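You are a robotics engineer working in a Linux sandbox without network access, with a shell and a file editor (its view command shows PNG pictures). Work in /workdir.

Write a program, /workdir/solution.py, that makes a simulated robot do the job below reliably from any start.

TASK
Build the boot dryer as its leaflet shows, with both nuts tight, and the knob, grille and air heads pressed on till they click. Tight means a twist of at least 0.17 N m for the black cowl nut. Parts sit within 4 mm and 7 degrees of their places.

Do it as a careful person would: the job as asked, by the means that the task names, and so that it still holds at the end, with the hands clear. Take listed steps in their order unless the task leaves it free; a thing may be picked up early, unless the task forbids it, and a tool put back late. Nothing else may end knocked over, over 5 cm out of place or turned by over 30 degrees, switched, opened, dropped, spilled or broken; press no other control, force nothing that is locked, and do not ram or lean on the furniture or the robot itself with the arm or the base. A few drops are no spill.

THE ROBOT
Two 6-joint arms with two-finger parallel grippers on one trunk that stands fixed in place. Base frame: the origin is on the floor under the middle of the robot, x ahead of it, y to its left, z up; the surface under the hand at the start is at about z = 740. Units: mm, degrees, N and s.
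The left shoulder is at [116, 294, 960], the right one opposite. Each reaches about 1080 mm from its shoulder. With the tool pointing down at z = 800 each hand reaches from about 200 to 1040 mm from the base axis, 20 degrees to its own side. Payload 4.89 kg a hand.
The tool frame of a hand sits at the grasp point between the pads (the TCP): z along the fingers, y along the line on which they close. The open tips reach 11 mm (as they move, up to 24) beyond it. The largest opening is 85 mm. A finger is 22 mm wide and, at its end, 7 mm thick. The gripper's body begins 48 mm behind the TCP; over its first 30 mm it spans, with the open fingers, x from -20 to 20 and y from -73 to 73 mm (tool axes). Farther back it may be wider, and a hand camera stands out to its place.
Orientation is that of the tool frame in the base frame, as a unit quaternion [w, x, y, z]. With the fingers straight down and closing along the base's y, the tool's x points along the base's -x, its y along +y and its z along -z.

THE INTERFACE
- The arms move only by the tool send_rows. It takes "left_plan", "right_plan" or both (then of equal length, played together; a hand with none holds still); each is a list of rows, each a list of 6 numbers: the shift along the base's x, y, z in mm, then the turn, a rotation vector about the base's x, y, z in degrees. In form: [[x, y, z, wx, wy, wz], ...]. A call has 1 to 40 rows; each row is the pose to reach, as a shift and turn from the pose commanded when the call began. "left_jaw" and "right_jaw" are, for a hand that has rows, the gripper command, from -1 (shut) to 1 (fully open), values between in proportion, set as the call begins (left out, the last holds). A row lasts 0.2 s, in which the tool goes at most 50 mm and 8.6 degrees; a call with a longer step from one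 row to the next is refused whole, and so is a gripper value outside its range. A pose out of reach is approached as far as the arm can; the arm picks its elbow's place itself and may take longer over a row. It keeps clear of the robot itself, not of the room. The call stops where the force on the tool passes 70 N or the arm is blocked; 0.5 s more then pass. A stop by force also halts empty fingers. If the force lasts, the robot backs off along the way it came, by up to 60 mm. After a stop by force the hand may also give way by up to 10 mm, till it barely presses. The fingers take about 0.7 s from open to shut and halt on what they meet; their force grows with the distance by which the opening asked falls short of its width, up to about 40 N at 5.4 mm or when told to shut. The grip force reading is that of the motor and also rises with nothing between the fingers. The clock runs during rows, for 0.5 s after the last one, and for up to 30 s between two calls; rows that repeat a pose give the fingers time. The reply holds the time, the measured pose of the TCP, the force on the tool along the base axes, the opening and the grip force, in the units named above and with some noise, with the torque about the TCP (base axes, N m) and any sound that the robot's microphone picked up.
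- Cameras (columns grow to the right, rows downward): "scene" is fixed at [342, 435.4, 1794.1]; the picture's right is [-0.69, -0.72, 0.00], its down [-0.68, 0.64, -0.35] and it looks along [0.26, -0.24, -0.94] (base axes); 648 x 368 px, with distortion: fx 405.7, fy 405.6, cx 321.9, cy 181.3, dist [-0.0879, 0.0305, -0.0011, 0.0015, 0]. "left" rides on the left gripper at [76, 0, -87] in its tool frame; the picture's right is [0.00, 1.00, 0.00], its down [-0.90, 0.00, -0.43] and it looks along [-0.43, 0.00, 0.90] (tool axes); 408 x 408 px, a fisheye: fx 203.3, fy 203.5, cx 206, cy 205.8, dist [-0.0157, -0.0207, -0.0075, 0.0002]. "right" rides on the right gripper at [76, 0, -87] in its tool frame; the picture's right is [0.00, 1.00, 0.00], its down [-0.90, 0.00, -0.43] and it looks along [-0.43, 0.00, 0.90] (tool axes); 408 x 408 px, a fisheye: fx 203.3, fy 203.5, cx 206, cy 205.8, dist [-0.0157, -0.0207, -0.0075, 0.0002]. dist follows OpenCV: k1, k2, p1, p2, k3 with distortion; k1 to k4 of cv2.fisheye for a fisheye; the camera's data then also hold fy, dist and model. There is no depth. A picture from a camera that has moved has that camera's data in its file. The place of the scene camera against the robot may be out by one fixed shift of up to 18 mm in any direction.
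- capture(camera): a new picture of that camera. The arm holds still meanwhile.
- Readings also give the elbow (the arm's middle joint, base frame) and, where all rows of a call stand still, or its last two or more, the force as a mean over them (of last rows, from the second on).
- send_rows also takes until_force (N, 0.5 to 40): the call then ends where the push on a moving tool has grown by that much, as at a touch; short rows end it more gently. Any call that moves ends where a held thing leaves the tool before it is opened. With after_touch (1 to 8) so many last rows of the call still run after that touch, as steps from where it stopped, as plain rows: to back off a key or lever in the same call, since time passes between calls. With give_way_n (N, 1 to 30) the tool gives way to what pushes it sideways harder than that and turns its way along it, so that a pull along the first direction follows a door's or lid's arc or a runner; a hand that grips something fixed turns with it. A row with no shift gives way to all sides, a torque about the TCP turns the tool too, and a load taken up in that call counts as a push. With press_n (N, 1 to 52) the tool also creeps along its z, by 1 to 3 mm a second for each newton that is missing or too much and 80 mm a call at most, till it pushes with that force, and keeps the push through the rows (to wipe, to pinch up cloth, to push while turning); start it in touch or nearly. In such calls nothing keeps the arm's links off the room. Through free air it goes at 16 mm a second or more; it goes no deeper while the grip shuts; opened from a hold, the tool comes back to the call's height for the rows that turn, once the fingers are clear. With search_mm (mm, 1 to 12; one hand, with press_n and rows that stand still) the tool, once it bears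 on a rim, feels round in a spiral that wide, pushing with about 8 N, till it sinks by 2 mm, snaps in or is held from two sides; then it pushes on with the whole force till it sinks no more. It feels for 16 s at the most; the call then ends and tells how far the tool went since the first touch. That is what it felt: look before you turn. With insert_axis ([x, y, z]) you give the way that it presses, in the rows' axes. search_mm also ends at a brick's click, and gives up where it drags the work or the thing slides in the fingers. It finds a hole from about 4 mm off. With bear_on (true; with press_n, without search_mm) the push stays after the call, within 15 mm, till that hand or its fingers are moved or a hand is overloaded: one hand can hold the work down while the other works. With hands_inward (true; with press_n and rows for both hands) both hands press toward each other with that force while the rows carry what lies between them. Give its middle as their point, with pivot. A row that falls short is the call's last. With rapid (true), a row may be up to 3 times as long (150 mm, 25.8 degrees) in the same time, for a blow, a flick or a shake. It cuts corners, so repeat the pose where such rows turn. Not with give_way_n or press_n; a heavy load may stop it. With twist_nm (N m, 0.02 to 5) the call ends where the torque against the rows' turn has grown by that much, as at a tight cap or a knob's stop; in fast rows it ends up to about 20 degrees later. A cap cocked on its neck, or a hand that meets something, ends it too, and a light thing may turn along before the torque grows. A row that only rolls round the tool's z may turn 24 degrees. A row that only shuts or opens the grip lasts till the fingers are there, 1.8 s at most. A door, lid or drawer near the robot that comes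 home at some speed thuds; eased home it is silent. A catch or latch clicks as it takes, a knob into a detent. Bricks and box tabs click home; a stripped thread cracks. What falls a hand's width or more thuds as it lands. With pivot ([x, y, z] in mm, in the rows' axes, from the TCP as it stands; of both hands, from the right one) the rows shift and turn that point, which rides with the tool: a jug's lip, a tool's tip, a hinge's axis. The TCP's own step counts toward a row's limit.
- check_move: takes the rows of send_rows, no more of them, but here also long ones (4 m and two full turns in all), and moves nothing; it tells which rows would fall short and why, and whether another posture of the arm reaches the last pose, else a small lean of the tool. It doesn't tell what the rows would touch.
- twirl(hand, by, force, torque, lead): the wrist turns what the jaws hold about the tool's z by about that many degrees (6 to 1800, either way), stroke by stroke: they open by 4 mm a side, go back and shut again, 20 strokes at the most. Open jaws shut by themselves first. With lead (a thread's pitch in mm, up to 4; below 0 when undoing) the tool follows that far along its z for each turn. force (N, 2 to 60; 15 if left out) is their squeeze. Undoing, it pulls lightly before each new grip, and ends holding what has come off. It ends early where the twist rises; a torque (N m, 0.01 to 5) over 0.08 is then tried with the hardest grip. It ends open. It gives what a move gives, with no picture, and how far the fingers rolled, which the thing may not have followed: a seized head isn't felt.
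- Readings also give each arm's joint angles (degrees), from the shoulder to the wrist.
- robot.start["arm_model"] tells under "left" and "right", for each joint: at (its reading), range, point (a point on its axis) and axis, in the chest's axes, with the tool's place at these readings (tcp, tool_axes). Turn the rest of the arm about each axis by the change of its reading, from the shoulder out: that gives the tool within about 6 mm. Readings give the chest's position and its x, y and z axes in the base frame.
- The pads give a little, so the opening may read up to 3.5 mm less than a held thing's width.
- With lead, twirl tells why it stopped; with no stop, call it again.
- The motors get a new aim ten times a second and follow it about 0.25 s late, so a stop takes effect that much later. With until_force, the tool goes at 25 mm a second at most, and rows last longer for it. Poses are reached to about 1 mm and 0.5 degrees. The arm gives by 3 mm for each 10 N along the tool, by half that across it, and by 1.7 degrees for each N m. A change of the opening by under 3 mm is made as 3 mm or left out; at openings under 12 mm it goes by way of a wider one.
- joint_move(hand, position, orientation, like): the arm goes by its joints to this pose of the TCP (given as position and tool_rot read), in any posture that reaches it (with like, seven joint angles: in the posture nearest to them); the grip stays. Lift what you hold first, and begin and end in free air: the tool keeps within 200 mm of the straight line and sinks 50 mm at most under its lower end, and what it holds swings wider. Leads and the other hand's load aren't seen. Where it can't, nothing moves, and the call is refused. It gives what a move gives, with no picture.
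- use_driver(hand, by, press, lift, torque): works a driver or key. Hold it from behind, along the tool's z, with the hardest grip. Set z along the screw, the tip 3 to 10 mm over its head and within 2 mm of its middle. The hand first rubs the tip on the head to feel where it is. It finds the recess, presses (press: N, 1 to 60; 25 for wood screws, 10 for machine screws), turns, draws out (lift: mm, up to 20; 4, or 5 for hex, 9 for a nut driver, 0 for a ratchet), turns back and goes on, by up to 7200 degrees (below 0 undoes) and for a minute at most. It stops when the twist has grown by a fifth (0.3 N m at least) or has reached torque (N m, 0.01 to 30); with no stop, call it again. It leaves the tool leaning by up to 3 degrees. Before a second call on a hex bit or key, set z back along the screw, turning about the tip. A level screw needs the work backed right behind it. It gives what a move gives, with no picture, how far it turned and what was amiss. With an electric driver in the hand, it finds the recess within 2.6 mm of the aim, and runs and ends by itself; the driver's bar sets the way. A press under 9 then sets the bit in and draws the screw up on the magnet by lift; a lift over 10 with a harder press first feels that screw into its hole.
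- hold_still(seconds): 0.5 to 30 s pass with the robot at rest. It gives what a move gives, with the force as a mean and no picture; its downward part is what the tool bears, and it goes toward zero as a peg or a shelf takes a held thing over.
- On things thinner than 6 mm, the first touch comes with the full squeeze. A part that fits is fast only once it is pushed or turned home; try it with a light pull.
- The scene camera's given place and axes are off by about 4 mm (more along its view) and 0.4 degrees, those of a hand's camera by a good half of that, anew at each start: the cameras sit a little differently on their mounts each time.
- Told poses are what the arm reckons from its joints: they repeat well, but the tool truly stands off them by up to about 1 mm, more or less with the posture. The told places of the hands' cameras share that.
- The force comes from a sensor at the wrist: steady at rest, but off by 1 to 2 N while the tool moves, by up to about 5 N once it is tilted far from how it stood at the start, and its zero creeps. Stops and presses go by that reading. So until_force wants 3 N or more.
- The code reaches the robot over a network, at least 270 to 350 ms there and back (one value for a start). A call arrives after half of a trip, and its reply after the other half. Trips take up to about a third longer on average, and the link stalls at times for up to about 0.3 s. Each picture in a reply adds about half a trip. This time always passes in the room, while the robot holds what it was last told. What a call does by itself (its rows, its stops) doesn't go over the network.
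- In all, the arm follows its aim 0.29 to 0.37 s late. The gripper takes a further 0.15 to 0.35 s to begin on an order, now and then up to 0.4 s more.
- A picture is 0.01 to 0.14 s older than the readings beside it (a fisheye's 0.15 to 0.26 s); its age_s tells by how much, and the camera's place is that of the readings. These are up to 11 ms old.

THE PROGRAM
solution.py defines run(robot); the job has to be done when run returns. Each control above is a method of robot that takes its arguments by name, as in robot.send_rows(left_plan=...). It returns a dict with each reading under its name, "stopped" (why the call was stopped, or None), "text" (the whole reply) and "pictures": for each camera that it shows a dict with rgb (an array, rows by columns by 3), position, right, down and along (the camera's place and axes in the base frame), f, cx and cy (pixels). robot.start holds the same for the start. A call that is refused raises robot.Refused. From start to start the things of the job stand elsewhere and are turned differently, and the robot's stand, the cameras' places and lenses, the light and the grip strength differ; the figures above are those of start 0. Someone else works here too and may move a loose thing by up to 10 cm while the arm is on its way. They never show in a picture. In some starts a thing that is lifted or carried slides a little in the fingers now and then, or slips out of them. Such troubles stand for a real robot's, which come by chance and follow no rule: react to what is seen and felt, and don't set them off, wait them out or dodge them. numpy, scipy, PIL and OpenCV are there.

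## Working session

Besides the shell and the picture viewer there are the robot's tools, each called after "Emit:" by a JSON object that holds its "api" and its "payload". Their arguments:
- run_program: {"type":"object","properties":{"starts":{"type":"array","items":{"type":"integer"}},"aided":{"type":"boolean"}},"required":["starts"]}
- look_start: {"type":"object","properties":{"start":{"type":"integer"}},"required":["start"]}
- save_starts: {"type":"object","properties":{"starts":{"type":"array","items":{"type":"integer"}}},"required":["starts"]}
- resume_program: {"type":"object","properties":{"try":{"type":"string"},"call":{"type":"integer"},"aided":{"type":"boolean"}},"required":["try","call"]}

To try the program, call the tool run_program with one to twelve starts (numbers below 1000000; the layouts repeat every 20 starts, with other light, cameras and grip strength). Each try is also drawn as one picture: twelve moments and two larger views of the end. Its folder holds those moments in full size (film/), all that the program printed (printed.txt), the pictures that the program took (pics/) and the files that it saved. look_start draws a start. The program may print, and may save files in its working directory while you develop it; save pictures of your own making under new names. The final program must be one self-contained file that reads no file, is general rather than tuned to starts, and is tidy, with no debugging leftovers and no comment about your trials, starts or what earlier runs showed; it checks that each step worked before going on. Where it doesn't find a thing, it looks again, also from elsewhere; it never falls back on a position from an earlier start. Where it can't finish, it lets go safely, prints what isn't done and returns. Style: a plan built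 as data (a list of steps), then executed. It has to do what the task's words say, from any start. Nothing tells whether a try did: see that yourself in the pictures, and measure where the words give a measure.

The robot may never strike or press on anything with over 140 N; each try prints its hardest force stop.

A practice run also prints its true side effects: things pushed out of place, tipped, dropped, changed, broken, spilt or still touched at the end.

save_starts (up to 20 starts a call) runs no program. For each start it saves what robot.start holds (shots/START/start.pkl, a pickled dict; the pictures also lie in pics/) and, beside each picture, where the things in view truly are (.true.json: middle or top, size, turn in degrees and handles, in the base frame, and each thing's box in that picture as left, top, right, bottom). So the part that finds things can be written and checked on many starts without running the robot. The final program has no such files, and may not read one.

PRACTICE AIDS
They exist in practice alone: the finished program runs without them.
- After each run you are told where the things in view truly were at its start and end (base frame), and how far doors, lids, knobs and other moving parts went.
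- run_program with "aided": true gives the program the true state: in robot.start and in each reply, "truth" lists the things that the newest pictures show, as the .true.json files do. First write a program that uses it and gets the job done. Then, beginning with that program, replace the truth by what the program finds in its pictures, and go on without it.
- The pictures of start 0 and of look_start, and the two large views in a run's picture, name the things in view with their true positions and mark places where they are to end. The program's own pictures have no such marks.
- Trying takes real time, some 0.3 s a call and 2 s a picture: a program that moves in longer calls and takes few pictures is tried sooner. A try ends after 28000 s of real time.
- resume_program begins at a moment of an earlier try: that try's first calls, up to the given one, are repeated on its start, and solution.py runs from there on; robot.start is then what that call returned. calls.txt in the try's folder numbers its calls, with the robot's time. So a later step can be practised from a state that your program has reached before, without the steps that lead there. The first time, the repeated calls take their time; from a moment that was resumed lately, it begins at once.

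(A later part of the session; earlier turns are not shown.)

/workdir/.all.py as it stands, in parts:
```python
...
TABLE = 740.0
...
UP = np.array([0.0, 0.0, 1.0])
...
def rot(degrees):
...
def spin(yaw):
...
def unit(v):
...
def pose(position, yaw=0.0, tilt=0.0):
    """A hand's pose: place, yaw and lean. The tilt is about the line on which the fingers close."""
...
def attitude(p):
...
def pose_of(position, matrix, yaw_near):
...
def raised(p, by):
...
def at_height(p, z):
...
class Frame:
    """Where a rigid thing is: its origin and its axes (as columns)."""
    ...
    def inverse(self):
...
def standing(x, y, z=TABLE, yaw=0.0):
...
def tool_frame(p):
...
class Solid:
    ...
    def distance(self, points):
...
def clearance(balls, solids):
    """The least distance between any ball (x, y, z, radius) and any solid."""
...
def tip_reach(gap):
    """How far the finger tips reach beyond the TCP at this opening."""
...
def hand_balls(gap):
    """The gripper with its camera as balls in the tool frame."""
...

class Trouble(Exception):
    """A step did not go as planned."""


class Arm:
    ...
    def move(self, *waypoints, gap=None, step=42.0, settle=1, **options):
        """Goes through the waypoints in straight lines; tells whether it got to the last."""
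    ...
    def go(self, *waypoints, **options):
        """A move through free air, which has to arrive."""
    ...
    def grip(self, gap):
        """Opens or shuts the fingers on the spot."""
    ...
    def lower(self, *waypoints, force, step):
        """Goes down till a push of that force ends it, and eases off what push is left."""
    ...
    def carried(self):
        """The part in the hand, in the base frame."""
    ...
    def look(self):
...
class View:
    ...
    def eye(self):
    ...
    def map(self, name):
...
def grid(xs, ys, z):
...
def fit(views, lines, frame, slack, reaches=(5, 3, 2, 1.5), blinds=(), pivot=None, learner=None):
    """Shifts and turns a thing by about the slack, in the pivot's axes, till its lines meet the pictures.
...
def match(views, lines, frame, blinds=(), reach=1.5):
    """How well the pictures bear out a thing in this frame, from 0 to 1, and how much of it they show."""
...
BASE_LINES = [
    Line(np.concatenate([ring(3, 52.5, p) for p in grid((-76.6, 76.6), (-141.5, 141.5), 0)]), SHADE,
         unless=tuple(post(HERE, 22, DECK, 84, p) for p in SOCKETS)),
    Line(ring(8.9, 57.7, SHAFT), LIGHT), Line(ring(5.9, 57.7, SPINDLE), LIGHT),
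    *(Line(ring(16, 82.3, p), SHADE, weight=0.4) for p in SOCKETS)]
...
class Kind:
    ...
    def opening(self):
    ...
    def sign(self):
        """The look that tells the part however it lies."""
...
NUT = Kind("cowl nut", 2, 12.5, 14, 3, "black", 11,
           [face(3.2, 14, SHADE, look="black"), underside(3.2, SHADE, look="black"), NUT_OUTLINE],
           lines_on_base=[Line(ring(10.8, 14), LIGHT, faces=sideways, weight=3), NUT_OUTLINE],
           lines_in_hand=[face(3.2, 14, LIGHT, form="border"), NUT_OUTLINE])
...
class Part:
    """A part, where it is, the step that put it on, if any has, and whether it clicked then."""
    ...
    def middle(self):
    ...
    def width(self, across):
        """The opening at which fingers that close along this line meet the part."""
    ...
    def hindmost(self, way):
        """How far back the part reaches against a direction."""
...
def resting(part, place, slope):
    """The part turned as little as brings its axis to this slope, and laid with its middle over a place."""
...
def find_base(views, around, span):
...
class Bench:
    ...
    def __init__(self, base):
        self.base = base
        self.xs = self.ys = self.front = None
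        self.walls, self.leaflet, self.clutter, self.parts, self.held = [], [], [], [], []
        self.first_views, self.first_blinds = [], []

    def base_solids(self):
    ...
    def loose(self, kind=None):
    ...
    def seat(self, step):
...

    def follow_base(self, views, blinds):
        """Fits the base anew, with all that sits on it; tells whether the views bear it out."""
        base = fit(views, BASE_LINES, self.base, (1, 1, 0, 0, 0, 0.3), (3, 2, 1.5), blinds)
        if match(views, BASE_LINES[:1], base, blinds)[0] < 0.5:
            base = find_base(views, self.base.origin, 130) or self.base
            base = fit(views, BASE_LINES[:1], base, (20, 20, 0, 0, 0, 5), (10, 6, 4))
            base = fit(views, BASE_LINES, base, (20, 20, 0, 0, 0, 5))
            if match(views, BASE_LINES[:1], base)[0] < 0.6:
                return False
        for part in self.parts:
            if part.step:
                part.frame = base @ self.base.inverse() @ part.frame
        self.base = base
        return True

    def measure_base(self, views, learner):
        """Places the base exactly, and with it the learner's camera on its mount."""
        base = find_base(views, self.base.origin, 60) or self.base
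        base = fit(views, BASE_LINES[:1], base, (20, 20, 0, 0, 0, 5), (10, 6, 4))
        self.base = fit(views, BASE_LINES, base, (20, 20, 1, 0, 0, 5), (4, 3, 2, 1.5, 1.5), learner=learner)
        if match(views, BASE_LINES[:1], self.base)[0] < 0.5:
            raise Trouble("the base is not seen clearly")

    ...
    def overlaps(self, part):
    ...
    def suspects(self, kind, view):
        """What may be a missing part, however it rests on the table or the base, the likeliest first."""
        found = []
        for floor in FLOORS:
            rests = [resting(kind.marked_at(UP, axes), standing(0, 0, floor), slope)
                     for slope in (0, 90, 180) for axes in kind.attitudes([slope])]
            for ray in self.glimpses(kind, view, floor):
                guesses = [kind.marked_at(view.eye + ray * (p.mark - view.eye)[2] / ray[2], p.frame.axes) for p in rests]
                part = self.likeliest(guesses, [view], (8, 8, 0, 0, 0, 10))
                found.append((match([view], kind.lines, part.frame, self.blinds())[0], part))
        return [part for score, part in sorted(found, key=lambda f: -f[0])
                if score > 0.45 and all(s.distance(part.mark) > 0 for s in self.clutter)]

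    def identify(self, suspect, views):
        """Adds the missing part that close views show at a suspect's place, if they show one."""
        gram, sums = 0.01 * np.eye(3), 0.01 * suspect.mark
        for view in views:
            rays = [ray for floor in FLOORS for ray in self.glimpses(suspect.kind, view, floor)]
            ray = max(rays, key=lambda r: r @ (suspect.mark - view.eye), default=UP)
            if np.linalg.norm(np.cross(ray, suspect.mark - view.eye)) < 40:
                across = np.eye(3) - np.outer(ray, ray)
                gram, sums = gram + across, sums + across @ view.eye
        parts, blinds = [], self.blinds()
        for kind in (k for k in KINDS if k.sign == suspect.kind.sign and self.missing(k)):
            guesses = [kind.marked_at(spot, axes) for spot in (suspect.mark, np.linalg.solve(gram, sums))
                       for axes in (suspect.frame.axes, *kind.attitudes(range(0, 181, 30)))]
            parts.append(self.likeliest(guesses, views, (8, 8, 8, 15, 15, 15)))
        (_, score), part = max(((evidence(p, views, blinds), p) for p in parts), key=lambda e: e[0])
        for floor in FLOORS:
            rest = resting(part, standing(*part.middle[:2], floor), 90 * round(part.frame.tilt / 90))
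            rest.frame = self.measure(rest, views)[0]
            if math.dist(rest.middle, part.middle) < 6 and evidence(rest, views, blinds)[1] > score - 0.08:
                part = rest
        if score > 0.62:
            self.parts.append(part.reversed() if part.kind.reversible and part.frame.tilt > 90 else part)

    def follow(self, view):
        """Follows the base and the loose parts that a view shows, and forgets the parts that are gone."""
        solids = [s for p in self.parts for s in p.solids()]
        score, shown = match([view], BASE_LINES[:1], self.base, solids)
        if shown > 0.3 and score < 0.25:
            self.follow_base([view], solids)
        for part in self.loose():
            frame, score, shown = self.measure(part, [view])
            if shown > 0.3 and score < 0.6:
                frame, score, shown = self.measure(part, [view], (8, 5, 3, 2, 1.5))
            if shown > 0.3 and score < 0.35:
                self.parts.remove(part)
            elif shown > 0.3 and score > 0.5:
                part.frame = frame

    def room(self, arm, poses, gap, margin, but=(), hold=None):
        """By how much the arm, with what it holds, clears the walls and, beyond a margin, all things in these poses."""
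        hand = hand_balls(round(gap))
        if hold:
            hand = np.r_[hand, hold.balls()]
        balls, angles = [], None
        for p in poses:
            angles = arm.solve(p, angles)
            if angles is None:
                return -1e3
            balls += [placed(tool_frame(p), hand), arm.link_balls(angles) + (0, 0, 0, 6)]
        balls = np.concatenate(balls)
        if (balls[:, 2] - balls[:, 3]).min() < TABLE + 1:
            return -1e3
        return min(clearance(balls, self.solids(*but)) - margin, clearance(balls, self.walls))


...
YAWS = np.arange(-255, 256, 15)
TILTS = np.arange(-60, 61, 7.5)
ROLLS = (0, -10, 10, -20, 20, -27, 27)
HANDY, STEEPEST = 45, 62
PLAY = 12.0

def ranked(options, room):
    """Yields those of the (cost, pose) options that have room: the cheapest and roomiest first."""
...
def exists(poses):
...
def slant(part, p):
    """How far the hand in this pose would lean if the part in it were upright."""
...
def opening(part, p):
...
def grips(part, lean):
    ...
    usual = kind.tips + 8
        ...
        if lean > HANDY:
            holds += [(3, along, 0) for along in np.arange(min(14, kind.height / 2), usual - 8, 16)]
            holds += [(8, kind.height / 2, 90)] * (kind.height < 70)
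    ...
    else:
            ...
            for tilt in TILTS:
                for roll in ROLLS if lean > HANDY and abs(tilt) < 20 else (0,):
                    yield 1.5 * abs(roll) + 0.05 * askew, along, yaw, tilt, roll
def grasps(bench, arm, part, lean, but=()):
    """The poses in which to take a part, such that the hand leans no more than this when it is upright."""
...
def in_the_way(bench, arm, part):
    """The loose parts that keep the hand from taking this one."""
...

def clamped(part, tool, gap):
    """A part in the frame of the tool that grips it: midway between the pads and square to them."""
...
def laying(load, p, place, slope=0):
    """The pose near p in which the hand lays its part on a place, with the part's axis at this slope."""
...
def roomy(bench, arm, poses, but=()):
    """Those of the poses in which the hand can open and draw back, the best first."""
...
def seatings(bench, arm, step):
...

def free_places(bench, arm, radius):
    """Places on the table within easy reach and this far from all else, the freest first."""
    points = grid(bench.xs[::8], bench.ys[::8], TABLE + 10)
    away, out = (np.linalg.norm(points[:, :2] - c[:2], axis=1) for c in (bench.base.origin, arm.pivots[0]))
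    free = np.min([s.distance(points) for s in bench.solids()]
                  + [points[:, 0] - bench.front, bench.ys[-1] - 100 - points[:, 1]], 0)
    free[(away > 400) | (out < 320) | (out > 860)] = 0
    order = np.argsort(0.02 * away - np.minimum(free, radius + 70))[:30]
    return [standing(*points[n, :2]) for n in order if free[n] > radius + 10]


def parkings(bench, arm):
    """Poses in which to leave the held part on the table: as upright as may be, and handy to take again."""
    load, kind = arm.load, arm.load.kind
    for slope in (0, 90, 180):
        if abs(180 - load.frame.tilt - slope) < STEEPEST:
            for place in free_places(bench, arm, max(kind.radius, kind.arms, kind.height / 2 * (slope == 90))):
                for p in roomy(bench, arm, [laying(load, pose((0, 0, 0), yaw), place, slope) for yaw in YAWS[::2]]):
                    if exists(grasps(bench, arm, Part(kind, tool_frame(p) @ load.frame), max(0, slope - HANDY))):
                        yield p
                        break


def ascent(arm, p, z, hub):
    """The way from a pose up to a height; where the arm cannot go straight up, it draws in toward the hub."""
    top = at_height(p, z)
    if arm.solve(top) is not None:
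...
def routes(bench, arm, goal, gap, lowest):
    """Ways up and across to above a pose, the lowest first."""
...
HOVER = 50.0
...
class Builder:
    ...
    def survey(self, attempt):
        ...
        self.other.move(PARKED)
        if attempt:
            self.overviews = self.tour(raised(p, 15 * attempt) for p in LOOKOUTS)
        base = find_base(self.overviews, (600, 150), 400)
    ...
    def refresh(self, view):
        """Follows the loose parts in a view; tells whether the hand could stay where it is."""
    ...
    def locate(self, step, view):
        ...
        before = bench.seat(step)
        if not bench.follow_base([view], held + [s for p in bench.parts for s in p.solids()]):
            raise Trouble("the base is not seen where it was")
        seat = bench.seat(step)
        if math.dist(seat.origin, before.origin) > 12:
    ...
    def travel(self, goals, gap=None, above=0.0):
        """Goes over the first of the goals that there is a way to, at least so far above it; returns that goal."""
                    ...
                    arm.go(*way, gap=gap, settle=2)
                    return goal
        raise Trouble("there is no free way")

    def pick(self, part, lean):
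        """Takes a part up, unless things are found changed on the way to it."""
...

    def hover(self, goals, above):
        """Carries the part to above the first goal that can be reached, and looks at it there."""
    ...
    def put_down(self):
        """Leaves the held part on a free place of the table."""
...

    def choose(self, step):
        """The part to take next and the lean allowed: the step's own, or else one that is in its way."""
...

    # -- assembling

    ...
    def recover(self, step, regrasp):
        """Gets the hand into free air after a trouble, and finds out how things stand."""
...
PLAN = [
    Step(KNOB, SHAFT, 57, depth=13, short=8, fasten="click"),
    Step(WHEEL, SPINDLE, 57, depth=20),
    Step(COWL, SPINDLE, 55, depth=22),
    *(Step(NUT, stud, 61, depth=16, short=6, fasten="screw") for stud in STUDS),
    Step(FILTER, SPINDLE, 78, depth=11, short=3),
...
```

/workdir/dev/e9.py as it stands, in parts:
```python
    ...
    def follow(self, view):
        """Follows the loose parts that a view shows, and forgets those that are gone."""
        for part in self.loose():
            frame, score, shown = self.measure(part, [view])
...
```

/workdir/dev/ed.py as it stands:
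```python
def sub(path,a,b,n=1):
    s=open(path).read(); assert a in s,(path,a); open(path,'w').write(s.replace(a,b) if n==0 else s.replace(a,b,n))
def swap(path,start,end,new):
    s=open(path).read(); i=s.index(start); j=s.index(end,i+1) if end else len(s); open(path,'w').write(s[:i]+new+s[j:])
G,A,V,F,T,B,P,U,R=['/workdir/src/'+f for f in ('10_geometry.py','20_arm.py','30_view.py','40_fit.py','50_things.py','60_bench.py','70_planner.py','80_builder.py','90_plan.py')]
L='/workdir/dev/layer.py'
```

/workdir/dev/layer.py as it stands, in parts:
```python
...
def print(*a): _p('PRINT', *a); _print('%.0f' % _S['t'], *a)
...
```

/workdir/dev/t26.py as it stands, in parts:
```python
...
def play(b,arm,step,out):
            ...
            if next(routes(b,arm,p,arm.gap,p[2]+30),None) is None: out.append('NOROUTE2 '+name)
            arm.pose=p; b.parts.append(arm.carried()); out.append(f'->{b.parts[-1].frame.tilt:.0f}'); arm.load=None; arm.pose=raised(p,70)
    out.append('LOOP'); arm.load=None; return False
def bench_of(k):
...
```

View /workdir/pics/a.png

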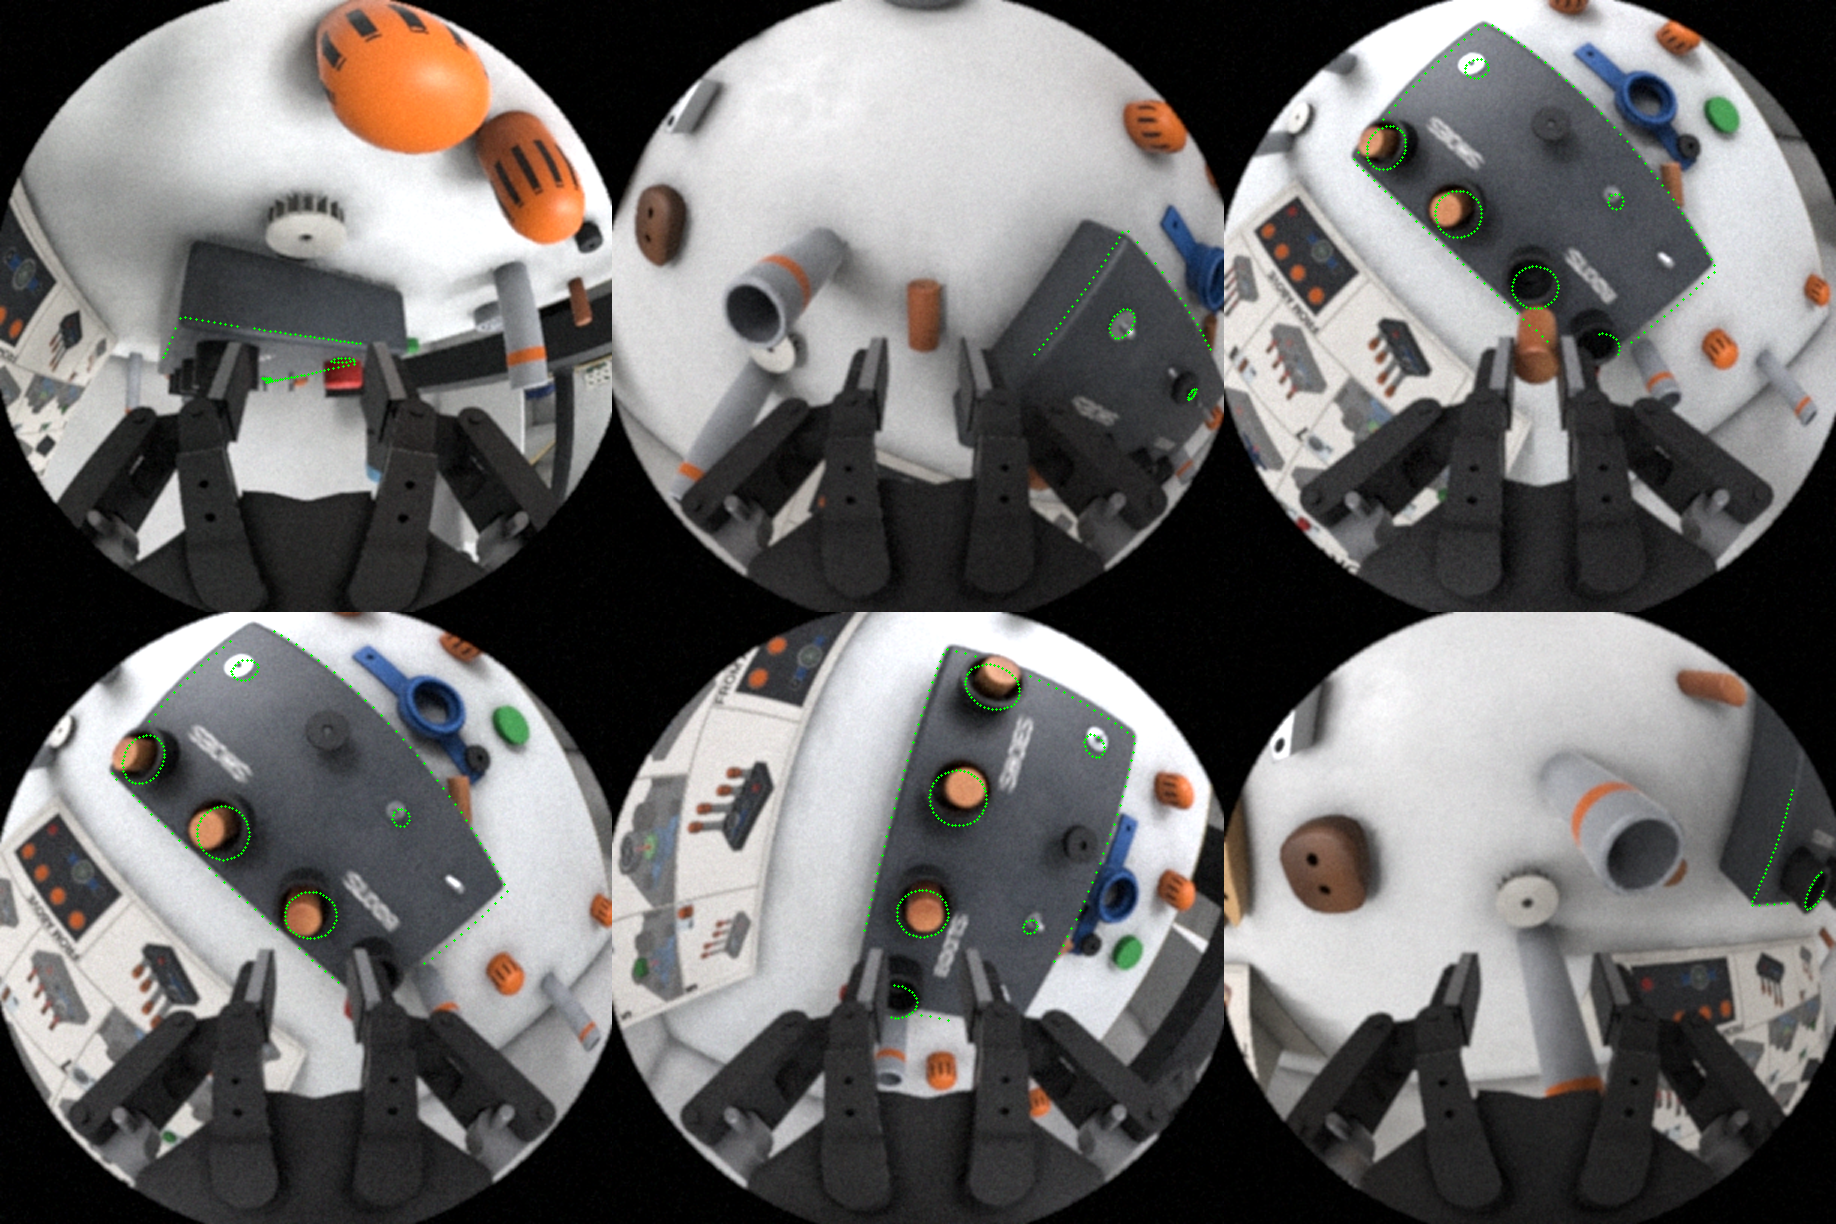

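```bash
cd /workdir/runs; cat 01[5-8]_*/log.txt | grep "locate v" | sed 's/.* m //; s/\/.*//' | sort -n | awk '{a[int($1*20)]++} END {for (k in a) print k/20, a[k]}' | sort -n | tr '\n' ';'; echo; awk '$1>=1103 && $1<=1195' 018_start125/log.txt | cut -c1-220; awk '$1>=1030 && $1<=1052' 018_start120/log.txt | cut -c1-220
```

```text
0.6 2;0.65 1;0.75 3;0.8 4;0.85 29;0.9 232;0.95 360;
  1103 #618   FOUND v126 cedar cartridge [383.9 166.2 750. ] axis [-69. -72.   0.] tilt 90 m 0.63 true [-0.9 -0.2 -0. ] t90
  1157 #653   searched ['cedar cartridge']
  1157 #653 STEP 9 cedar cartridge
  1172 #659      until_f=5 z 764.1 F [0.1, 1.1, -3.8] Mz -0.07 gap 31.9 | None | None 
  1172 #659     lower err [-0.4  1.1] -> [ 0.3 -0.1  0.2]
  1174 #660   pick True cedar cartridge [383.1 165.5 750. ] tilt 90 hand [ 357.8  138.6  764.1 -133.4   43.5  -41.4] gap 19.9 true [-0.1  0.5 -0. ] t90
  1179 #663   load v137 slid [-0.3 -0.4 -0.7] turn [ 0.2 -0.5 -0. ] m 0.75 true [ 0.1  0.8 -0.7] t1
  1179 #663   locate v137 [ 1.  -0.9  0. ] tilt 0.0 m 0.87/0.75
  1186 #666      until_f=6 z 857.4 F [-0.9, -3.4, 2.6] Mz -0.18 gap 19.9 | stopped in row 14 (left hand): touch | None 
  1186 #666     lower err [ 0.2 -0. ] -> [-0.6 -0.   9.1]
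  1190 #669   locate v138 [ 0.1 -0.4  0. ] tilt 0.0 m 0.83/0.78
  1190 #669   inspect v138 cedar cartridge score 0.69 h 0.8 true [-0.8  1.  -0.1] t0
  1190 #669 STEP 10 cedar cartridge
  1190 #669 PRINT Trying again: no cedar cartridge is in sight.
  1193 #671   search ['cedar cartridge']
  1032 #541   laid [478.2  26.5 750. ] slope 90 hand [472.9  45.9 836.2 -75.2  -0.3  -0. ]
  1048 #548      until_f=5 z 763.7 F [0.9, -1.6, 1.8] Mz -0.05 gap 31.9 | None | None 
  1048 #548     lower err [-0.3 -0.7] -> [ 0.6  0.2 -0.2]
  1050 #549 PRINT Trying again: the fingers did not close on the cedar cartridge.
  1052 #550   search ['cedar cartridge']
```

```bash
cd /workdir/dev; export OMP_NUM_THREADS=1; cat > e16.py <<'E'
from ed import *
swap(B,"    def follow_base(","    def measure_base(",'''    def follow_base(self, view, blinds):
        """Fits the base anew, with all that sits on it."""
        def score(frame):
            return match([view], BASE_LINES[:1], frame, blinds)[0]

        base = fit([view], BASE_LINES, self.base, (1, 1, 0, 0, 0, 0.3), (3, 2, 1.5), blinds)
        if score(base) < 0.8:
            other = find_base([view], self.base.origin, 130) or self.base
            other = fit([view], BASE_LINES[:1], other, (20, 20, 0, 0, 0, 5), (10, 6, 4))
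            other = fit([view], BASE_LINES, other, (20, 20, 0, 0, 0, 5))
            if score(other) > score(base) + 0.1:
                base = other
        if score(base) < 0.55:
            raise Trouble("the base is not seen where it was")
        for part in self.parts:
            if part.step:
                part.frame = base @ self.base.inverse() @ part.frame
        self.base = base

''')
sub(U,'''        if not bench.follow_base([view], held + [s for p in bench.parts for s in p.solids()]):
            raise Trouble("the base is not seen where it was")
''','''        bench.follow_base(view, held + [s for p in bench.parts for s in p.solids()])
''')
sub(B,'''        """Follows the base and the loose parts that a view shows, and forgets the parts that are gone."""
        solids = [s for p in self.parts for s in p.solids()]
        score, shown = match([view], BASE_LINES[:1], self.base, solids)
        if shown > 0.3 and score < 0.25:
            self.follow_base([view], solids)
''','''        """Follows the loose parts that a view shows, and forgets those that are gone."""
''')
sub(B,"        if score > 0.62:\n","        if score > 0.62 and not self.overlaps(part):\n")
sub(B,"                if score > 0.45 and all(s.distance(part.mark) > 0 for s in self.clutter)]","                if score > 0.45 and all(s.distance(part.mark) > 0 for s in self.solids())]")
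sub(B,"        self.first_views, self.first_blinds = [], []\n","        self.first_views, self.first_blinds, self.barred = [], [], []\n")
sub(B,'''        hand = hand_balls(round(gap))
''','''        if any(math.dist(hub_of(poses[0]), hub_of(p)) < 50 for p in self.barred):
            return -1e3
        hand = hand_balls(round(gap))
''')
sub(A,"class Trouble(",'''def hub_of(p):
    """Where the wrist's last joint is in this pose."""
    return tool_frame(p).out([0, 0, -242])


class Trouble(''')
sub(P,"for roll in ROLLS if lean > HANDY and abs(tilt) < 20 else (0,):","for roll in ROLLS if lean > HANDY and abs(tilt) < 20 and kind.height > 30 else (0,):")
sub(P,"for along in np.arange(min(14, kind.height / 2), usual - 8, 16)]","for along in np.arange(min(8, kind.height / 2), kind.height - 4, 11)]")
sub(P,"def clamped(",'''def way_out(bench, part):
    """The level direction in which a part gains the most room; one that lies can only roll."""
    def room(way):
        balls = part.balls() + np.r_[45 * way, 0]
        return min(clearance(balls, bench.solids(part) + bench.walls), balls[:, 0].min() - bench.front)

    if 45 < part.frame.tilt < 135:
        return max((side * unit(np.cross(UP, part.axis)) for side in (-1, 1)), key=room)
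    return max((spin(yaw)[0] for yaw in range(0, 360, 45)), key=room)


def touches(bench, arm, part, way):
    """The poses in which the tip of the shut fingers rests on a part, free to drag it this way."""
    top = np.r_[part.middle[:2], -part.hindmost(-UP)]
    heading, options = math.degrees(math.atan2(way[1], way[0])), []
    for yaw in heading + np.arange(-360, 361, 90):
        for tilt in TILTS if abs(yaw) < 270 else ():
            tool = attitude(pose(top, yaw, tilt))
            lowest = tool @ (-11 * np.sign(round(tool[2, 0], 2)), 0, tip_reach(0))
            options += [(0.2 * abs(tilt) + 0.4 * ahead + 3 * abs(way @ tool[:, 1]), pose(top + ahead * way - lowest, yaw, tilt))
                        for ahead in (-8, -4, 0, 3)]
    return ranked(options, lambda p: bench.room(arm, [p, p + np.r_[DRAG * way, 0, 0, 0], raised(p, 90)], 0, 0.5, (part,)) - 1)


def clamped(''')
sub(P,"PLAY = 12.0","PLAY, DRAG = 12.0, 30.0")
swap(P,"def free_places(","def ascent(",'''def free_places(bench, arm, radius):
    """Places on the table within easy reach and at least this far from all else, the freest first."""
    points = grid(bench.xs[::8], bench.ys[::8], TABLE + 10)
    away, out = (np.linalg.norm(points[:, :2] - c[:2], axis=1) for c in (bench.base.origin, arm.pivots[0]))
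    free = np.min([s.distance(points) for s in bench.solids()]
                  + [points[:, 0] - bench.front, bench.ys[-1] - 100 - points[:, 1]], 0)
    free[(away > 400) | (out < 320) | (out > 860)] = 0
    order = np.argsort(0.02 * away - np.minimum(free, 120))[:30]
    return [standing(*points[n, :2]) for n in order if free[n] > radius]


def parkings(bench, arm):
    """Poses in which to leave the held part on the table: as upright as may be, and handy to take again."""
    load, kind = arm.load, arm.load.kind
    for slope in (0, 90, 180):
        if abs(180 - load.frame.tilt - slope) < STEEPEST:
            for place in free_places(bench, arm, kind.radius + 10):
                for p in roomy(bench, arm, [laying(load, pose((0, 0, 0), yaw), place, slope) for yaw in YAWS[::2]]):
                    laid = Part(kind, tool_frame(p) @ load.frame)
                    if (clearance(laid.balls(), bench.solids()) > 8 and laid.hindmost(np.eye(3)[0]) > bench.front
                            and exists(grasps(bench, arm, laid, max(0, slope - HANDY)))):
                        yield p
                        break


''')
sub(U,'''                    return goal
        raise Trouble("there is no free way")
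''','''                    return goal
            bench.barred.append(goal)
        raise Trouble("there is no free way")
''')
swap(U,"    def pick(","    def hover(",'''    def approach(self, part, poses, gap):
        """Brings the hand over a part, and returns the pose to go down to, or None if things are found changed."""
        arm, bench = self.arm, self.bench
        goal = self.travel(poses, gap, 110)
        for last in (False, True):
            before = Part(part.kind, part.frame)
            if not self.refresh(arm.look()) or part not in bench.parts:
                return None
            tool = part.frame @ before.frame.inverse() @ tool_frame(goal)
            goal = pose_of(tool.origin, tool.axes, goal[3])
            if math.dist(before.middle, part.middle) > 8 or bench.room(arm, [goal], gap, 0, (part,)) < 0:
                return None
            if not last:
                arm.go(at_height(goal, arm.pose[2] - 10), raised(goal, 60), settle=2)
        return goal

    def pick(self, part, lean):
        """Takes a part up, unless things are found changed on the way to it."""
        arm, bench, kind = self.arm, self.bench, part.kind
        first = next(grasps(bench, arm, part, lean))
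        gap = opening(part, first)
        grasp = self.approach(part, (p for p in grasps(bench, arm, part, lean) if opening(part, p) == gap), gap)
        if grasp is None:
            return
        bench.parts.remove(part)
        arm.lower(raised(grasp, 52), grasp, force=5, step=5)
        if arm.pose[2] < grasp[2] + 3:
            arm.grip(0)
        if abs(arm.gap - part.width(attitude(grasp)[:, 1])) > 3.5:
            bench.barred.append(grasp)
            raise Trouble(f"the fingers did not get hold of the {kind.name}")
        arm.load, arm.grasped = clamped(part, tool_frame(arm.pose), arm.gap), arm.gap
        bench.held = [arm.load]

    def nudge(self, part):
        """Drags a part a little way out of a tight place, with the tip of the shut fingers."""
        arm, bench = self.arm, self.bench
        way = way_out(bench, part)
        touch = self.approach(part, touches(bench, arm, part, way), 0)
        if touch is None:
            return
        arm.lower(raised(touch, 52), raised(touch, 8), force=4, step=5)
        arm.lower(raised(touch, -4), force=4, step=1.5)
        if abs(arm.pose[2] - touch[2]) > 5:
            bench.barred.append(touch)
            raise Trouble(f"the finger tips did not get onto the {part.kind.name}")
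        arm.move(arm.pose + np.r_[DRAG * way, 0, 0, 0], step=3, press_n=4, insert_axis=[0, 0, -1])
        arm.go(raised(arm.pose, 60))
        part.frame = Frame(part.frame.origin + DRAG / 2 * way, part.frame.axes)

''')
swap(U,"    def choose(","    # -- assembling",'''    def take(self, step):
        """Takes up one of the step's parts; where none is handy, does something that makes one handier."""
        arm, bench = self.arm, self.bench
        parts = bench.loose(step.kind)
        if not parts:
            raise Trouble(f"no {step.kind.name} is in sight")
        slants = {p: slant(p, g) for p in parts for g in islice(grasps(bench, arm, p, step.lean), 1)}
        if slants:
            return self.pick(min(slants, key=slants.get), step.lean)
        for part in chain(parts, (p for part in parts for p in in_the_way(bench, arm, part))):
            for lean in (HANDY, 90 + HANDY, 180):
                if exists(grasps(bench, arm, part, lean)):
                    self.pick(part, lean)
                    return self.put_down() if arm.load else None
        for part in parts:
            if exists(touches(bench, arm, part, way_out(bench, part))):
                return self.nudge(part)
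        bench.parts.remove(parts[0])
        raise Trouble(f"the {step.kind.name} is out of reach")

    def fetch(self, step):
        """Gets the step's part into the hand, held so that it can be put on."""
        arm = self.arm
        for _ in range(12):
            if not arm.load:
                self.take(step)
            elif (arm.load.kind is step.kind and 180 - arm.load.frame.tilt < step.lean + 5
                  and exists(seatings(self.bench, arm, step))):
                return
            else:
                self.put_down()
        raise Trouble(f"the {step.kind.name} could not be taken")

''')
sub(U,'''        if attempt:
            self.recover(''','''        if attempt % 3 == 0:
            self.bench.barred.clear()
        if attempt:
            self.recover(''')
E
python e16.py; cat t35.py
```

```text
from t26 import *
import copy
rng=np.random.default_rng(int(sys.argv[1]))
for k in map(int,sys.argv[2:]):
    b,arm=bench_of(k); home=arm.pose.copy()
    for step in PLAN:
        part=b.loose(step.kind)[0]
        if step.kind not in(FILTER,):
          for slope in (90,180) if step.kind.height<20 else (90,):
            keep=list(b.parts); b.parts=[p for p in keep if p.step or p.kind is not step.kind]
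            for _ in range(200):
                f=Frame(np.zeros(3),spin(rng.uniform(0,360))@rot([slope-.01,0,0])@spin(0))
                q=resting(Part(step.kind,f),standing(*(part.middle[:2]+rng.normal(0,45,2))),slope)
                pts=placed(q.frame,np.array(chain((0,0,3),(0,0,q.kind.height-3),q.kind.radius*.95,6)))
                if clearance(pts,b.solids()+b.walls)>0 and q.middle[0]>b.front+15: break
            b.parts.append(q); out=[]; t=time.time(); arm.pose=home.copy(); ok=play(b,arm,step,out)
            print(k,'ok ' if ok else 'BAD',step.kind.name,slope,(q.middle-b.base.origin)[:2].round(),'clear %.0f'%clearance(pts,[s for s in b.solids(q)]+b.walls),'%.0fs'%(time.time()-t),'; '.join(o.split(' ',1)[-1] if ok else o for o in out),flush=True)
            b.parts=keep
        b.parts.remove(part); b.parts.append(Part(step.kind,b.seat(step),step))
```

```bash
cd /workdir/dev; export OMP_NUM_THREADS=1; cat > mock.py <<'E'
from t26 import *
class Mock(Builder):
    def __init__(s,b,arm): s.bench,s.arm,s.out=b,arm,[]
    def route(s,goals,gap,above):
        for g in islice(goals,6):
            if next(routes(s.bench,s.arm,g,gap,g[2]+above),None) is not None: return g
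        raise Trouble('no way')
    def pick(s,part,lean):
        b,arm=s.bench,s.arm; g=s.route(grasps(b,arm,part,lean),part.kind.opening,110)
        if slant(part,g)>1 or np.linalg.norm(g[4:])>1: s.out.append(f'{part.kind.name.split()[-1][:5]} s{slant(part,g):.0f}t{np.linalg.norm(g[4:]):.0f}')
        arm.gap=arm.grasped=part.width(attitude(g)[:,1]); arm.load=clamped(part,tool_frame(g),arm.gap); b.parts.remove(part); arm.pose=g
    def put_down(s):
        b,arm=s.bench,s.arm; p=s.route(parkings(b,arm),arm.gap,30)
        arm.pose=p; b.parts.append(arm.carried()); s.out.append(f'->{b.parts[-1].frame.tilt:.0f}'); arm.load=None; arm.pose=raised(p,70)
    def nudge(s,part):
        b,arm=s.bench,s.arm; way=way_out(b,part); g=s.route(touches(b,arm,part,way),0,110); s.out.append(f'N t{np.linalg.norm(g[4:]):.0f}')
        part.frame=Frame(part.frame.origin+12*way,part.frame.axes); arm.pose=raised(g,60)
    def play(s,step):
        try:
            s.fetch(step); g=s.route(seatings(s.bench,s.arm,step),s.arm.gap,step.depth+HOVER); s.arm.pose=raised(g,60); ok=True
        except Trouble as t: s.out.append(str(t)); ok=False
        s.arm.load=None; return ok
E
cat > t54.py <<'E'
from mock import *
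rng=np.random.default_rng(int(sys.argv[1]))
for k in map(int,sys.argv[2:]):
    b,arm=bench_of(k); home=arm.pose.copy()
    for i,step in enumerate(PLAN):
        part=b.loose(step.kind)[0]
        if i in (0,3,8,11,13,16):
          for where in ('base','base','wall','leaf'):
            keep=list(b.parts); frames=[p.frame for p in keep]; b.parts=[p for p in keep if p.step or p.kind is not step.kind]; r=step.kind.radius
            for _ in range(200):
                slope=90 if step.kind.height>20 or rng.random()<.5 else 180*rng.integers(2)
                if where=='base':
                    side=rng.integers(3); o,n=[((-80,rng.uniform(-140,140)),180),((rng.uniform(-80,80),145),90),((rng.uniform(-80,80),-145),270)][side]; o=b.base.out([*o,0])
                elif where=='wall': o,n=np.array([rng.uniform(b.front+60,850),b.walls[1].low[1],0]),270
                else: L=b.leaflet[0].frame; o,n=L.out([0,rng.uniform(-210,210),0]),180+L.yaw
                f=Frame(np.zeros(3),spin(n+rng.normal(0,8 if step.kind.band else 50))@rot([slope-.01*np.sign(slope-1),0,0]))
                q=resting(Part(step.kind,f),standing(*o[:2]),slope); N=spin(n)[:,0]
                q.frame.origin+=N*(o@N-q.hindmost(N)+rng.uniform(0.5,8))
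                if clearance(q.balls(),b.solids()+b.walls)>0 and q.middle[0]>b.front+15: break
            b.parts.append(q); t=time.time(); arm.pose=home.copy(); M=Mock(b,arm); at=(q.middle-b.base.origin)[:2].round(); ok=M.play(step)
            print(k,'ok ' if ok else 'BAD',step.kind.name.split()[-1],where,slope,at,'%.0fs'%(time.time()-t),'; '.join(M.out),flush=True)
            b.parts=keep
            for p,f in zip(keep,frames): p.frame=f
        b.parts.remove(part); b.parts.append(Part(step.kind,b.seat(step),step))
E
(timeout 570 python t54.py 1 0 7 > a.txt 2>&1 &) ; timeout 570 python t54.py 2 2 13 > b.txt 2>&1; sleep 5; cat a.txt b.txt
```

```text
0 ok  knob base 180 [ -31. -166.] 6s ->0; knob s128t52; ->90; knob s45t45; ->0
0 ok  knob base 90 [ 41. 168.] 5s N t8; ->0; knob s90t15; ->90; knob s45t45; ->0
0 ok  knob wall 90 [-36. 426.] 2s knob s90t45; ->90; knob s38t52; ->0
0 ok  knob leaf 90 [ 110. -131.] 2s knob s90t7; ->90; knob s38t52; ->0
0 ok  nut base 90 [ 74. 161.] 4s ->0; nut s90t15; ->90; nut s30t60; ->0
0 ok  nut base 90 [-99.   5.] 2s nut s90t15; ->90; nut s45t45; ->0
0 ok  nut wall 180 [-197.  428.] 4s nut s142t37; ->90; nut s45t45; ->0
0 ok  nut leaf 90 [152.  22.] 2s nut s98t7; ->90; nut s45t45; ->0
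0 ok  cartridge base 90 [   1. -157.] 5s ->0; cartr s90t15; ->90; cartr s30t60
0 ok  cartridge base 90 [-107.   90.] 3s cartr s120t30; ->90; cartr s45t45; ->0
0 ok  cartridge wall 90 [-138.  415.] 7s N t60; cartr s53t37; ->0
0 ok  cartridge leaf 90 [179. 111.] 2s cartr s90t15; ->90; cartr s45t45; ->0
0 ok  tube base 90 [-107.  -79.] 17s N t8; ->0; ->0; tube s150t60; ->90; tube s45t45; ->0
0 ok  tube base 90 [-102.  111.] 6s N t7; tube s68t22; ->90; tube s38t52; ->0
0 BAD tube wall 90 [145. 413.] 5s the short air tube is out of reach
0 ok  tube leaf 90 [145.  32.] 3s tube s68t22; ->90; tube s45t45; ->0
0 ok  tube base 90 [ 54. 168.] 1s tube s53t37; ->0
0 ok  tube base 90 [-98. -51.] 23s N t8; N t0; N t0; ->0; tube s60t30; ->0
0 ok  tube wall 90 [-110.  418.] 50s N t37; N t37; N t37; N t37; N t30; N t30; N t22; N t22; tube s60t30; ->0
0 ok  tube leaf 90 [147.  20.] 8s N t0; tube s53t37; ->0
0 ok  head base 90 [-10. 173.] 2s head s90t7; ->90; head s45t45; ->0
0 ok  head base 90 [-105.   13.] 1s head s38t52; ->0
0 ok  head wall 90 [-184.  416.] 1s head s90t37; ->90; head s30t60
0 ok  head leaf 90 [152.  47.] 2s head s90t7; ->90; head s30t60
7 ok  knob base 90 [ -7. 163.] 4s ->0; knob s68t22; ->90; knob s45t45; ->0
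7 ok  knob base 90 [-100.  -37.] 3s N t8; knob s90t22; ->90; knob s45t45; ->0
7 ok  knob wall 90 [ 99. 421.] 7s tube s22t22; ->0; knob s90t45; ->90; knob s45t45; ->0
7 ok  knob leaf 0 [135. 114.] 1s 
7 ok  nut base 0 [ -1. 162.] 9s ->0; nut s15t15
7 ok  nut base 180 [-96.  75.] 2s nut s127t52; ->90; nut s38t52; ->0
7 BAD nut wall 90 [245. 427.] 3s the cowl nut is out of reach
7 ok  nut leaf 90 [132. 148.] 1s nut s90t7; ->90; nut s45t45; ->0
7 ok  cartridge base 90 [-101.   54.] 2s cartr s90t15; ->90; cartr s45t45; ->0
7 ok  cartridge base 90 [ 79. 169.] 4s ->0; cartr s90t0; ->90; cartr s30t60
7 ok  cartridge wall 90 [ -6. 428.] 2s cartr s90t37; ->90; cartr s30t60
7 ok  cartridge leaf 90 [ 156. -197.] 2s cartr s83t7; ->90; cartr s45t45; ->0
7 ok  tube base 90 [ -47. -164.] 5s N t8; tube s30t60; ->0
7 ok  tube base 90 [-106.  -55.] 9s N t8; N t0; tube s53t37; ->0
7 BAD tube wall 90 [223. 425.] 5s the short air tube is out of reach
7 ok  tube leaf 90 [135. 115.] 7s N t0; tube s83t7; ->90; tube s38t52; ->0
7 ok  tube base 90 [-59. 174.] 4s tube s90t0; ->90; tube s38t52; ->0
7 ok  tube base 90 [ 17. 184.] 2s tube s60t30; ->0
7 ok  tube wall 90 [-57. 420.] 41s N t38; N t38; N t30; N t30; N t30; N t22; tube s68t22; ->90; tube s30t60
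7 ok  tube leaf 90 [ 147. -173.] 2s tube s68t22; ->90; tube s30t60
7 ok  head base 90 [ 18. 178.] 3s head s90t22; ->90; head s30t60
7 ok  head base 90 [  72. -175.] 2s head s90t15; ->90; head s30t60
7 ok  head wall 90 [-134.  413.] 3s head s90t60; ->90; head s30t60
7 ok  head leaf 90 [ 151. -148.] 1s head s90t0; ->90; head s30t60
2 ok  knob base 90 [-97.  88.] 6s N t8; ->0; ->0; knob s45t45; ->0
2 ok  knob base 90 [-100.  -63.] 2s knob s90t15; ->90; knob s45t45; ->0
2 ok  knob wall 180 [ 97. 424.] 3s knob s128t52; ->90; knob s45t45; ->0
2 ok  knob leaf 90 [ 141. -143.] 3s knob s90t22; ->90; knob s38t52; ->0
2 BAD nut base 0 [  -5. -159.] 90s ->0; ->0; ->0; ->0; ->0; ->0; ->0; ->0; ->0; ->0; ->0; ->0; the cowl nut could not be taken
2 ok  nut base 90 [  29. -165.] 3s N t0; nut s90t22; ->90; nut s45t45; ->0
2 BAD nut wall 90 [ 40. 423.] 3s the cowl nut is out of reach
2 ok  nut leaf 90 [174. 151.] 1s nut s68t22; ->90; nut s45t45; ->0
2 ok  cartridge base 90 [-26. 170.] 2s cartr s90t0; ->90; cartr s45t45; ->0
2 ok  cartridge base 90 [ 32. 164.] 6s ->0; cartr s90t15; ->90; cartr s45t45; ->0
2 ok  cartridge wall 90 [-24. 417.] 4s tube s22t22; ->0; cartr s38t52; ->0
2 ok  cartridge leaf 90 [167.  99.] 2s cartr s90t15; ->90; cartr s45t45; ->0
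2 ok  tube base 90 [ -62. -167.] 2s tube s68t22; ->90; tube s38t52; ->0
2 ok  tube base 90 [-107. -112.] 8s N t0; N t8; tube s38t52; ->0
2 BAD tube wall 90 [245. 424.] 55s N t45; N t45; N t45; N t38; N t38; N t30; N t30; N t30; N t22; N t22; N t22; N t22; the short air tube could not be taken
2 ok  tube leaf 90 [155.  37.] 5s N t0; tube s53t37; ->0
2 ok  tube base 90 [  9. 170.] 20s N t8; N t0; tube s53t37; ->0
2 ok  tube base 90 [-103.   80.] 13s N t8; N t0; tube s60t30; ->0
2 ok  tube wall 90 [-158.  410.] 22s N t38; N t30; N t30; tube s75t15; ->90; tube s30t60
2 ok  tube leaf 90 [142. -34.] 4s tube s68t22; ->90; tube s38t52; ->0
2 ok  head base 90 [ -79. -173.] 2s head s90t0; ->90; head s38t52; ->0
2 ok  head base 90 [-32. 176.] 2s head s90t7; ->90; head s30t60
2 BAD head wall 90 [257. 414.] 5s the air head is out of reach
2 ok  head leaf 90 [149.  15.] 2s head s90t0; ->90; head s30t60
13 ok  knob base 90 [-97.  47.] 3s N t8; knob s60t30; ->0
13 ok  knob base 0 [  19. -163.] 10s nut s7t7; ->0; knob s15t15
13 ok  knob wall 180 [232. 424.] 3s knob s135t45; ->90; knob s45t45; ->0
13 ok  knob leaf 90 [ 85. 153.] 4s N t8; knob s90t0; ->90; knob s45t45; ->0
13 BAD nut base 0 [ -34. -158.] 9s the cowl nut is out of reach
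13 ok  nut base 180 [  -6. -159.] 6s nut s165t15; ->180; nut s127t52; ->90; nut s45t45; ->0
13 ok  nut wall 0 [-80. 428.] 5s nut s30t30; ->0
13 ok  nut leaf 180 [ 122. -218.] 6s nut s157t22; ->180; nut s128t52; ->90; nut s45t45; ->0
13 ok  cartridge base 90 [ 63. 168.] 2s cartr s75t15; ->90; cartr s30t60
13 ok  cartridge base 90 [ 74. 176.] 2s cartr s83t7; ->90; cartr s38t52; ->0
13 ok  cartridge wall 90 [-68. 426.] 3s cartr s90t30; ->90; cartr s30t60
13 BAD cartridge leaf 90 [ 111. -131.] 7s N t8; the cedar cartridge is out of reach
13 ok  tube base 90 [-104.    5.] 12s N t8; N t0; N t0; tube s45t45; ->0
13 ok  tube base 90 [-107.  107.] 5s ->0; tube s45t45; ->0
13 BAD tube wall 90 [307. 422.] 5s the short air tube is out of reach
13 ok  tube leaf 90 [ 107. -153.] 6s N t7; tube s75t15; ->90; tube s30t60
13 ok  tube base 90 [  48. -175.] 3s tube s98t7; ->90; tube s30t60
13 ok  tube base 90 [-110.  133.] 1s tube s53t37; ->0
13 BAD tube wall 90 [-206.  419.] 7s the long air tube is out of reach
13 ok  tube leaf 90 [ 115. -184.] 9s N t0; tube s68t22; ->90; tube s30t60
13 ok  head base 90 [-114.  137.] 1s head s68t22; ->90; head s30t60
13 ok  head base 90 [-43. 176.] 2s head s90t22; ->90; head s30t60
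13 BAD head wall 90 [-165.  415.] 4s the air head is out of reach
13 ok  head leaf 90 [ 101. -164.] 2s head s90t7; ->90; head s38t52; ->0
```

```bash
cd /workdir/dev; export OMP_NUM_THREADS=1; cat > t55.py <<'E'
from mock import *
np.set_printoptions(suppress=True,precision=0,linewidth=200)
for k,at in ((2,(-5,-159)),(13,(-34,-158))):
    b,arm=bench_of(k)
    for step in PLAN[:3]: b.parts.remove(b.loose(step.kind)[0]); b.parts.append(Part(step.kind,b.seat(step),step))
    b.parts=[p for p in b.parts if p.kind is not NUT]; q=Part(NUT,standing(*(b.base.origin[:2]+at))); b.parts.append(q)
    print([(p.kind.name[-4:],(p.middle-b.base.origin)[:2]) for p in b.loose() if math.dist(p.middle,q.middle)<220],[( (np.array(s.low)-b.base.origin)[:2],(np.array(s.high)-b.base.origin)[:2]) for s in b.clutter if s.distance(q.middle)<200])
    print([(g[3:],) for g in islice(grasps(b,arm,q,180,b.loose()),5)])
    M=Mock(b,arm)
    for i in range(4):
        print([(p.kind.name[-4:],(p.middle-b.base.origin)[:2]) for p in in_the_way(b,arm,q)])
        try: M.take(PLAN[3])
        except Trouble as t: print(t); break
        print('  ',M.out[-1:],(b.parts[-1].middle-b.base.origin)[:2])
E
python t55.py
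```

```text
[('tube', array([ 139., -282.])), ('tube', array([  24., -272.])), ('head', array([-173., -134.])), ('idge', array([  60., -218.])), ('idge', array([ -50., -202.])), (' nut', array([  -5., -159.]))] []
[(array([-90.,  60.,   0.]),)]
[('tube', array([  24., -272.])), ('idge', array([  60., -218.])), ('idge', array([ -50., -202.]))]
   ['->0'] [-164.  228.]
[('idge', array([  60., -218.])), ('idge', array([ -50., -202.]))]
   ['->0'] [  28. -284.]
[('idge', array([ -50., -202.])), ('idge', array([  28., -284.]))]
   ['->0'] [ -68. -252.]
[('idge', array([  28., -284.]))]
   ['->0'] [  28. -284.]
[('tube', array([  82., -314.])), ('tube', array([ -77., -219.])), ('head', array([  65., -247.])), ('idge', array([-228., -164.])), ('idge', array([-231., -119.])), ('ille', array([-103., -349.])), (' nut', array([ -34., -158.]))] []
[]
[]
the cowl nut is out of reach
```

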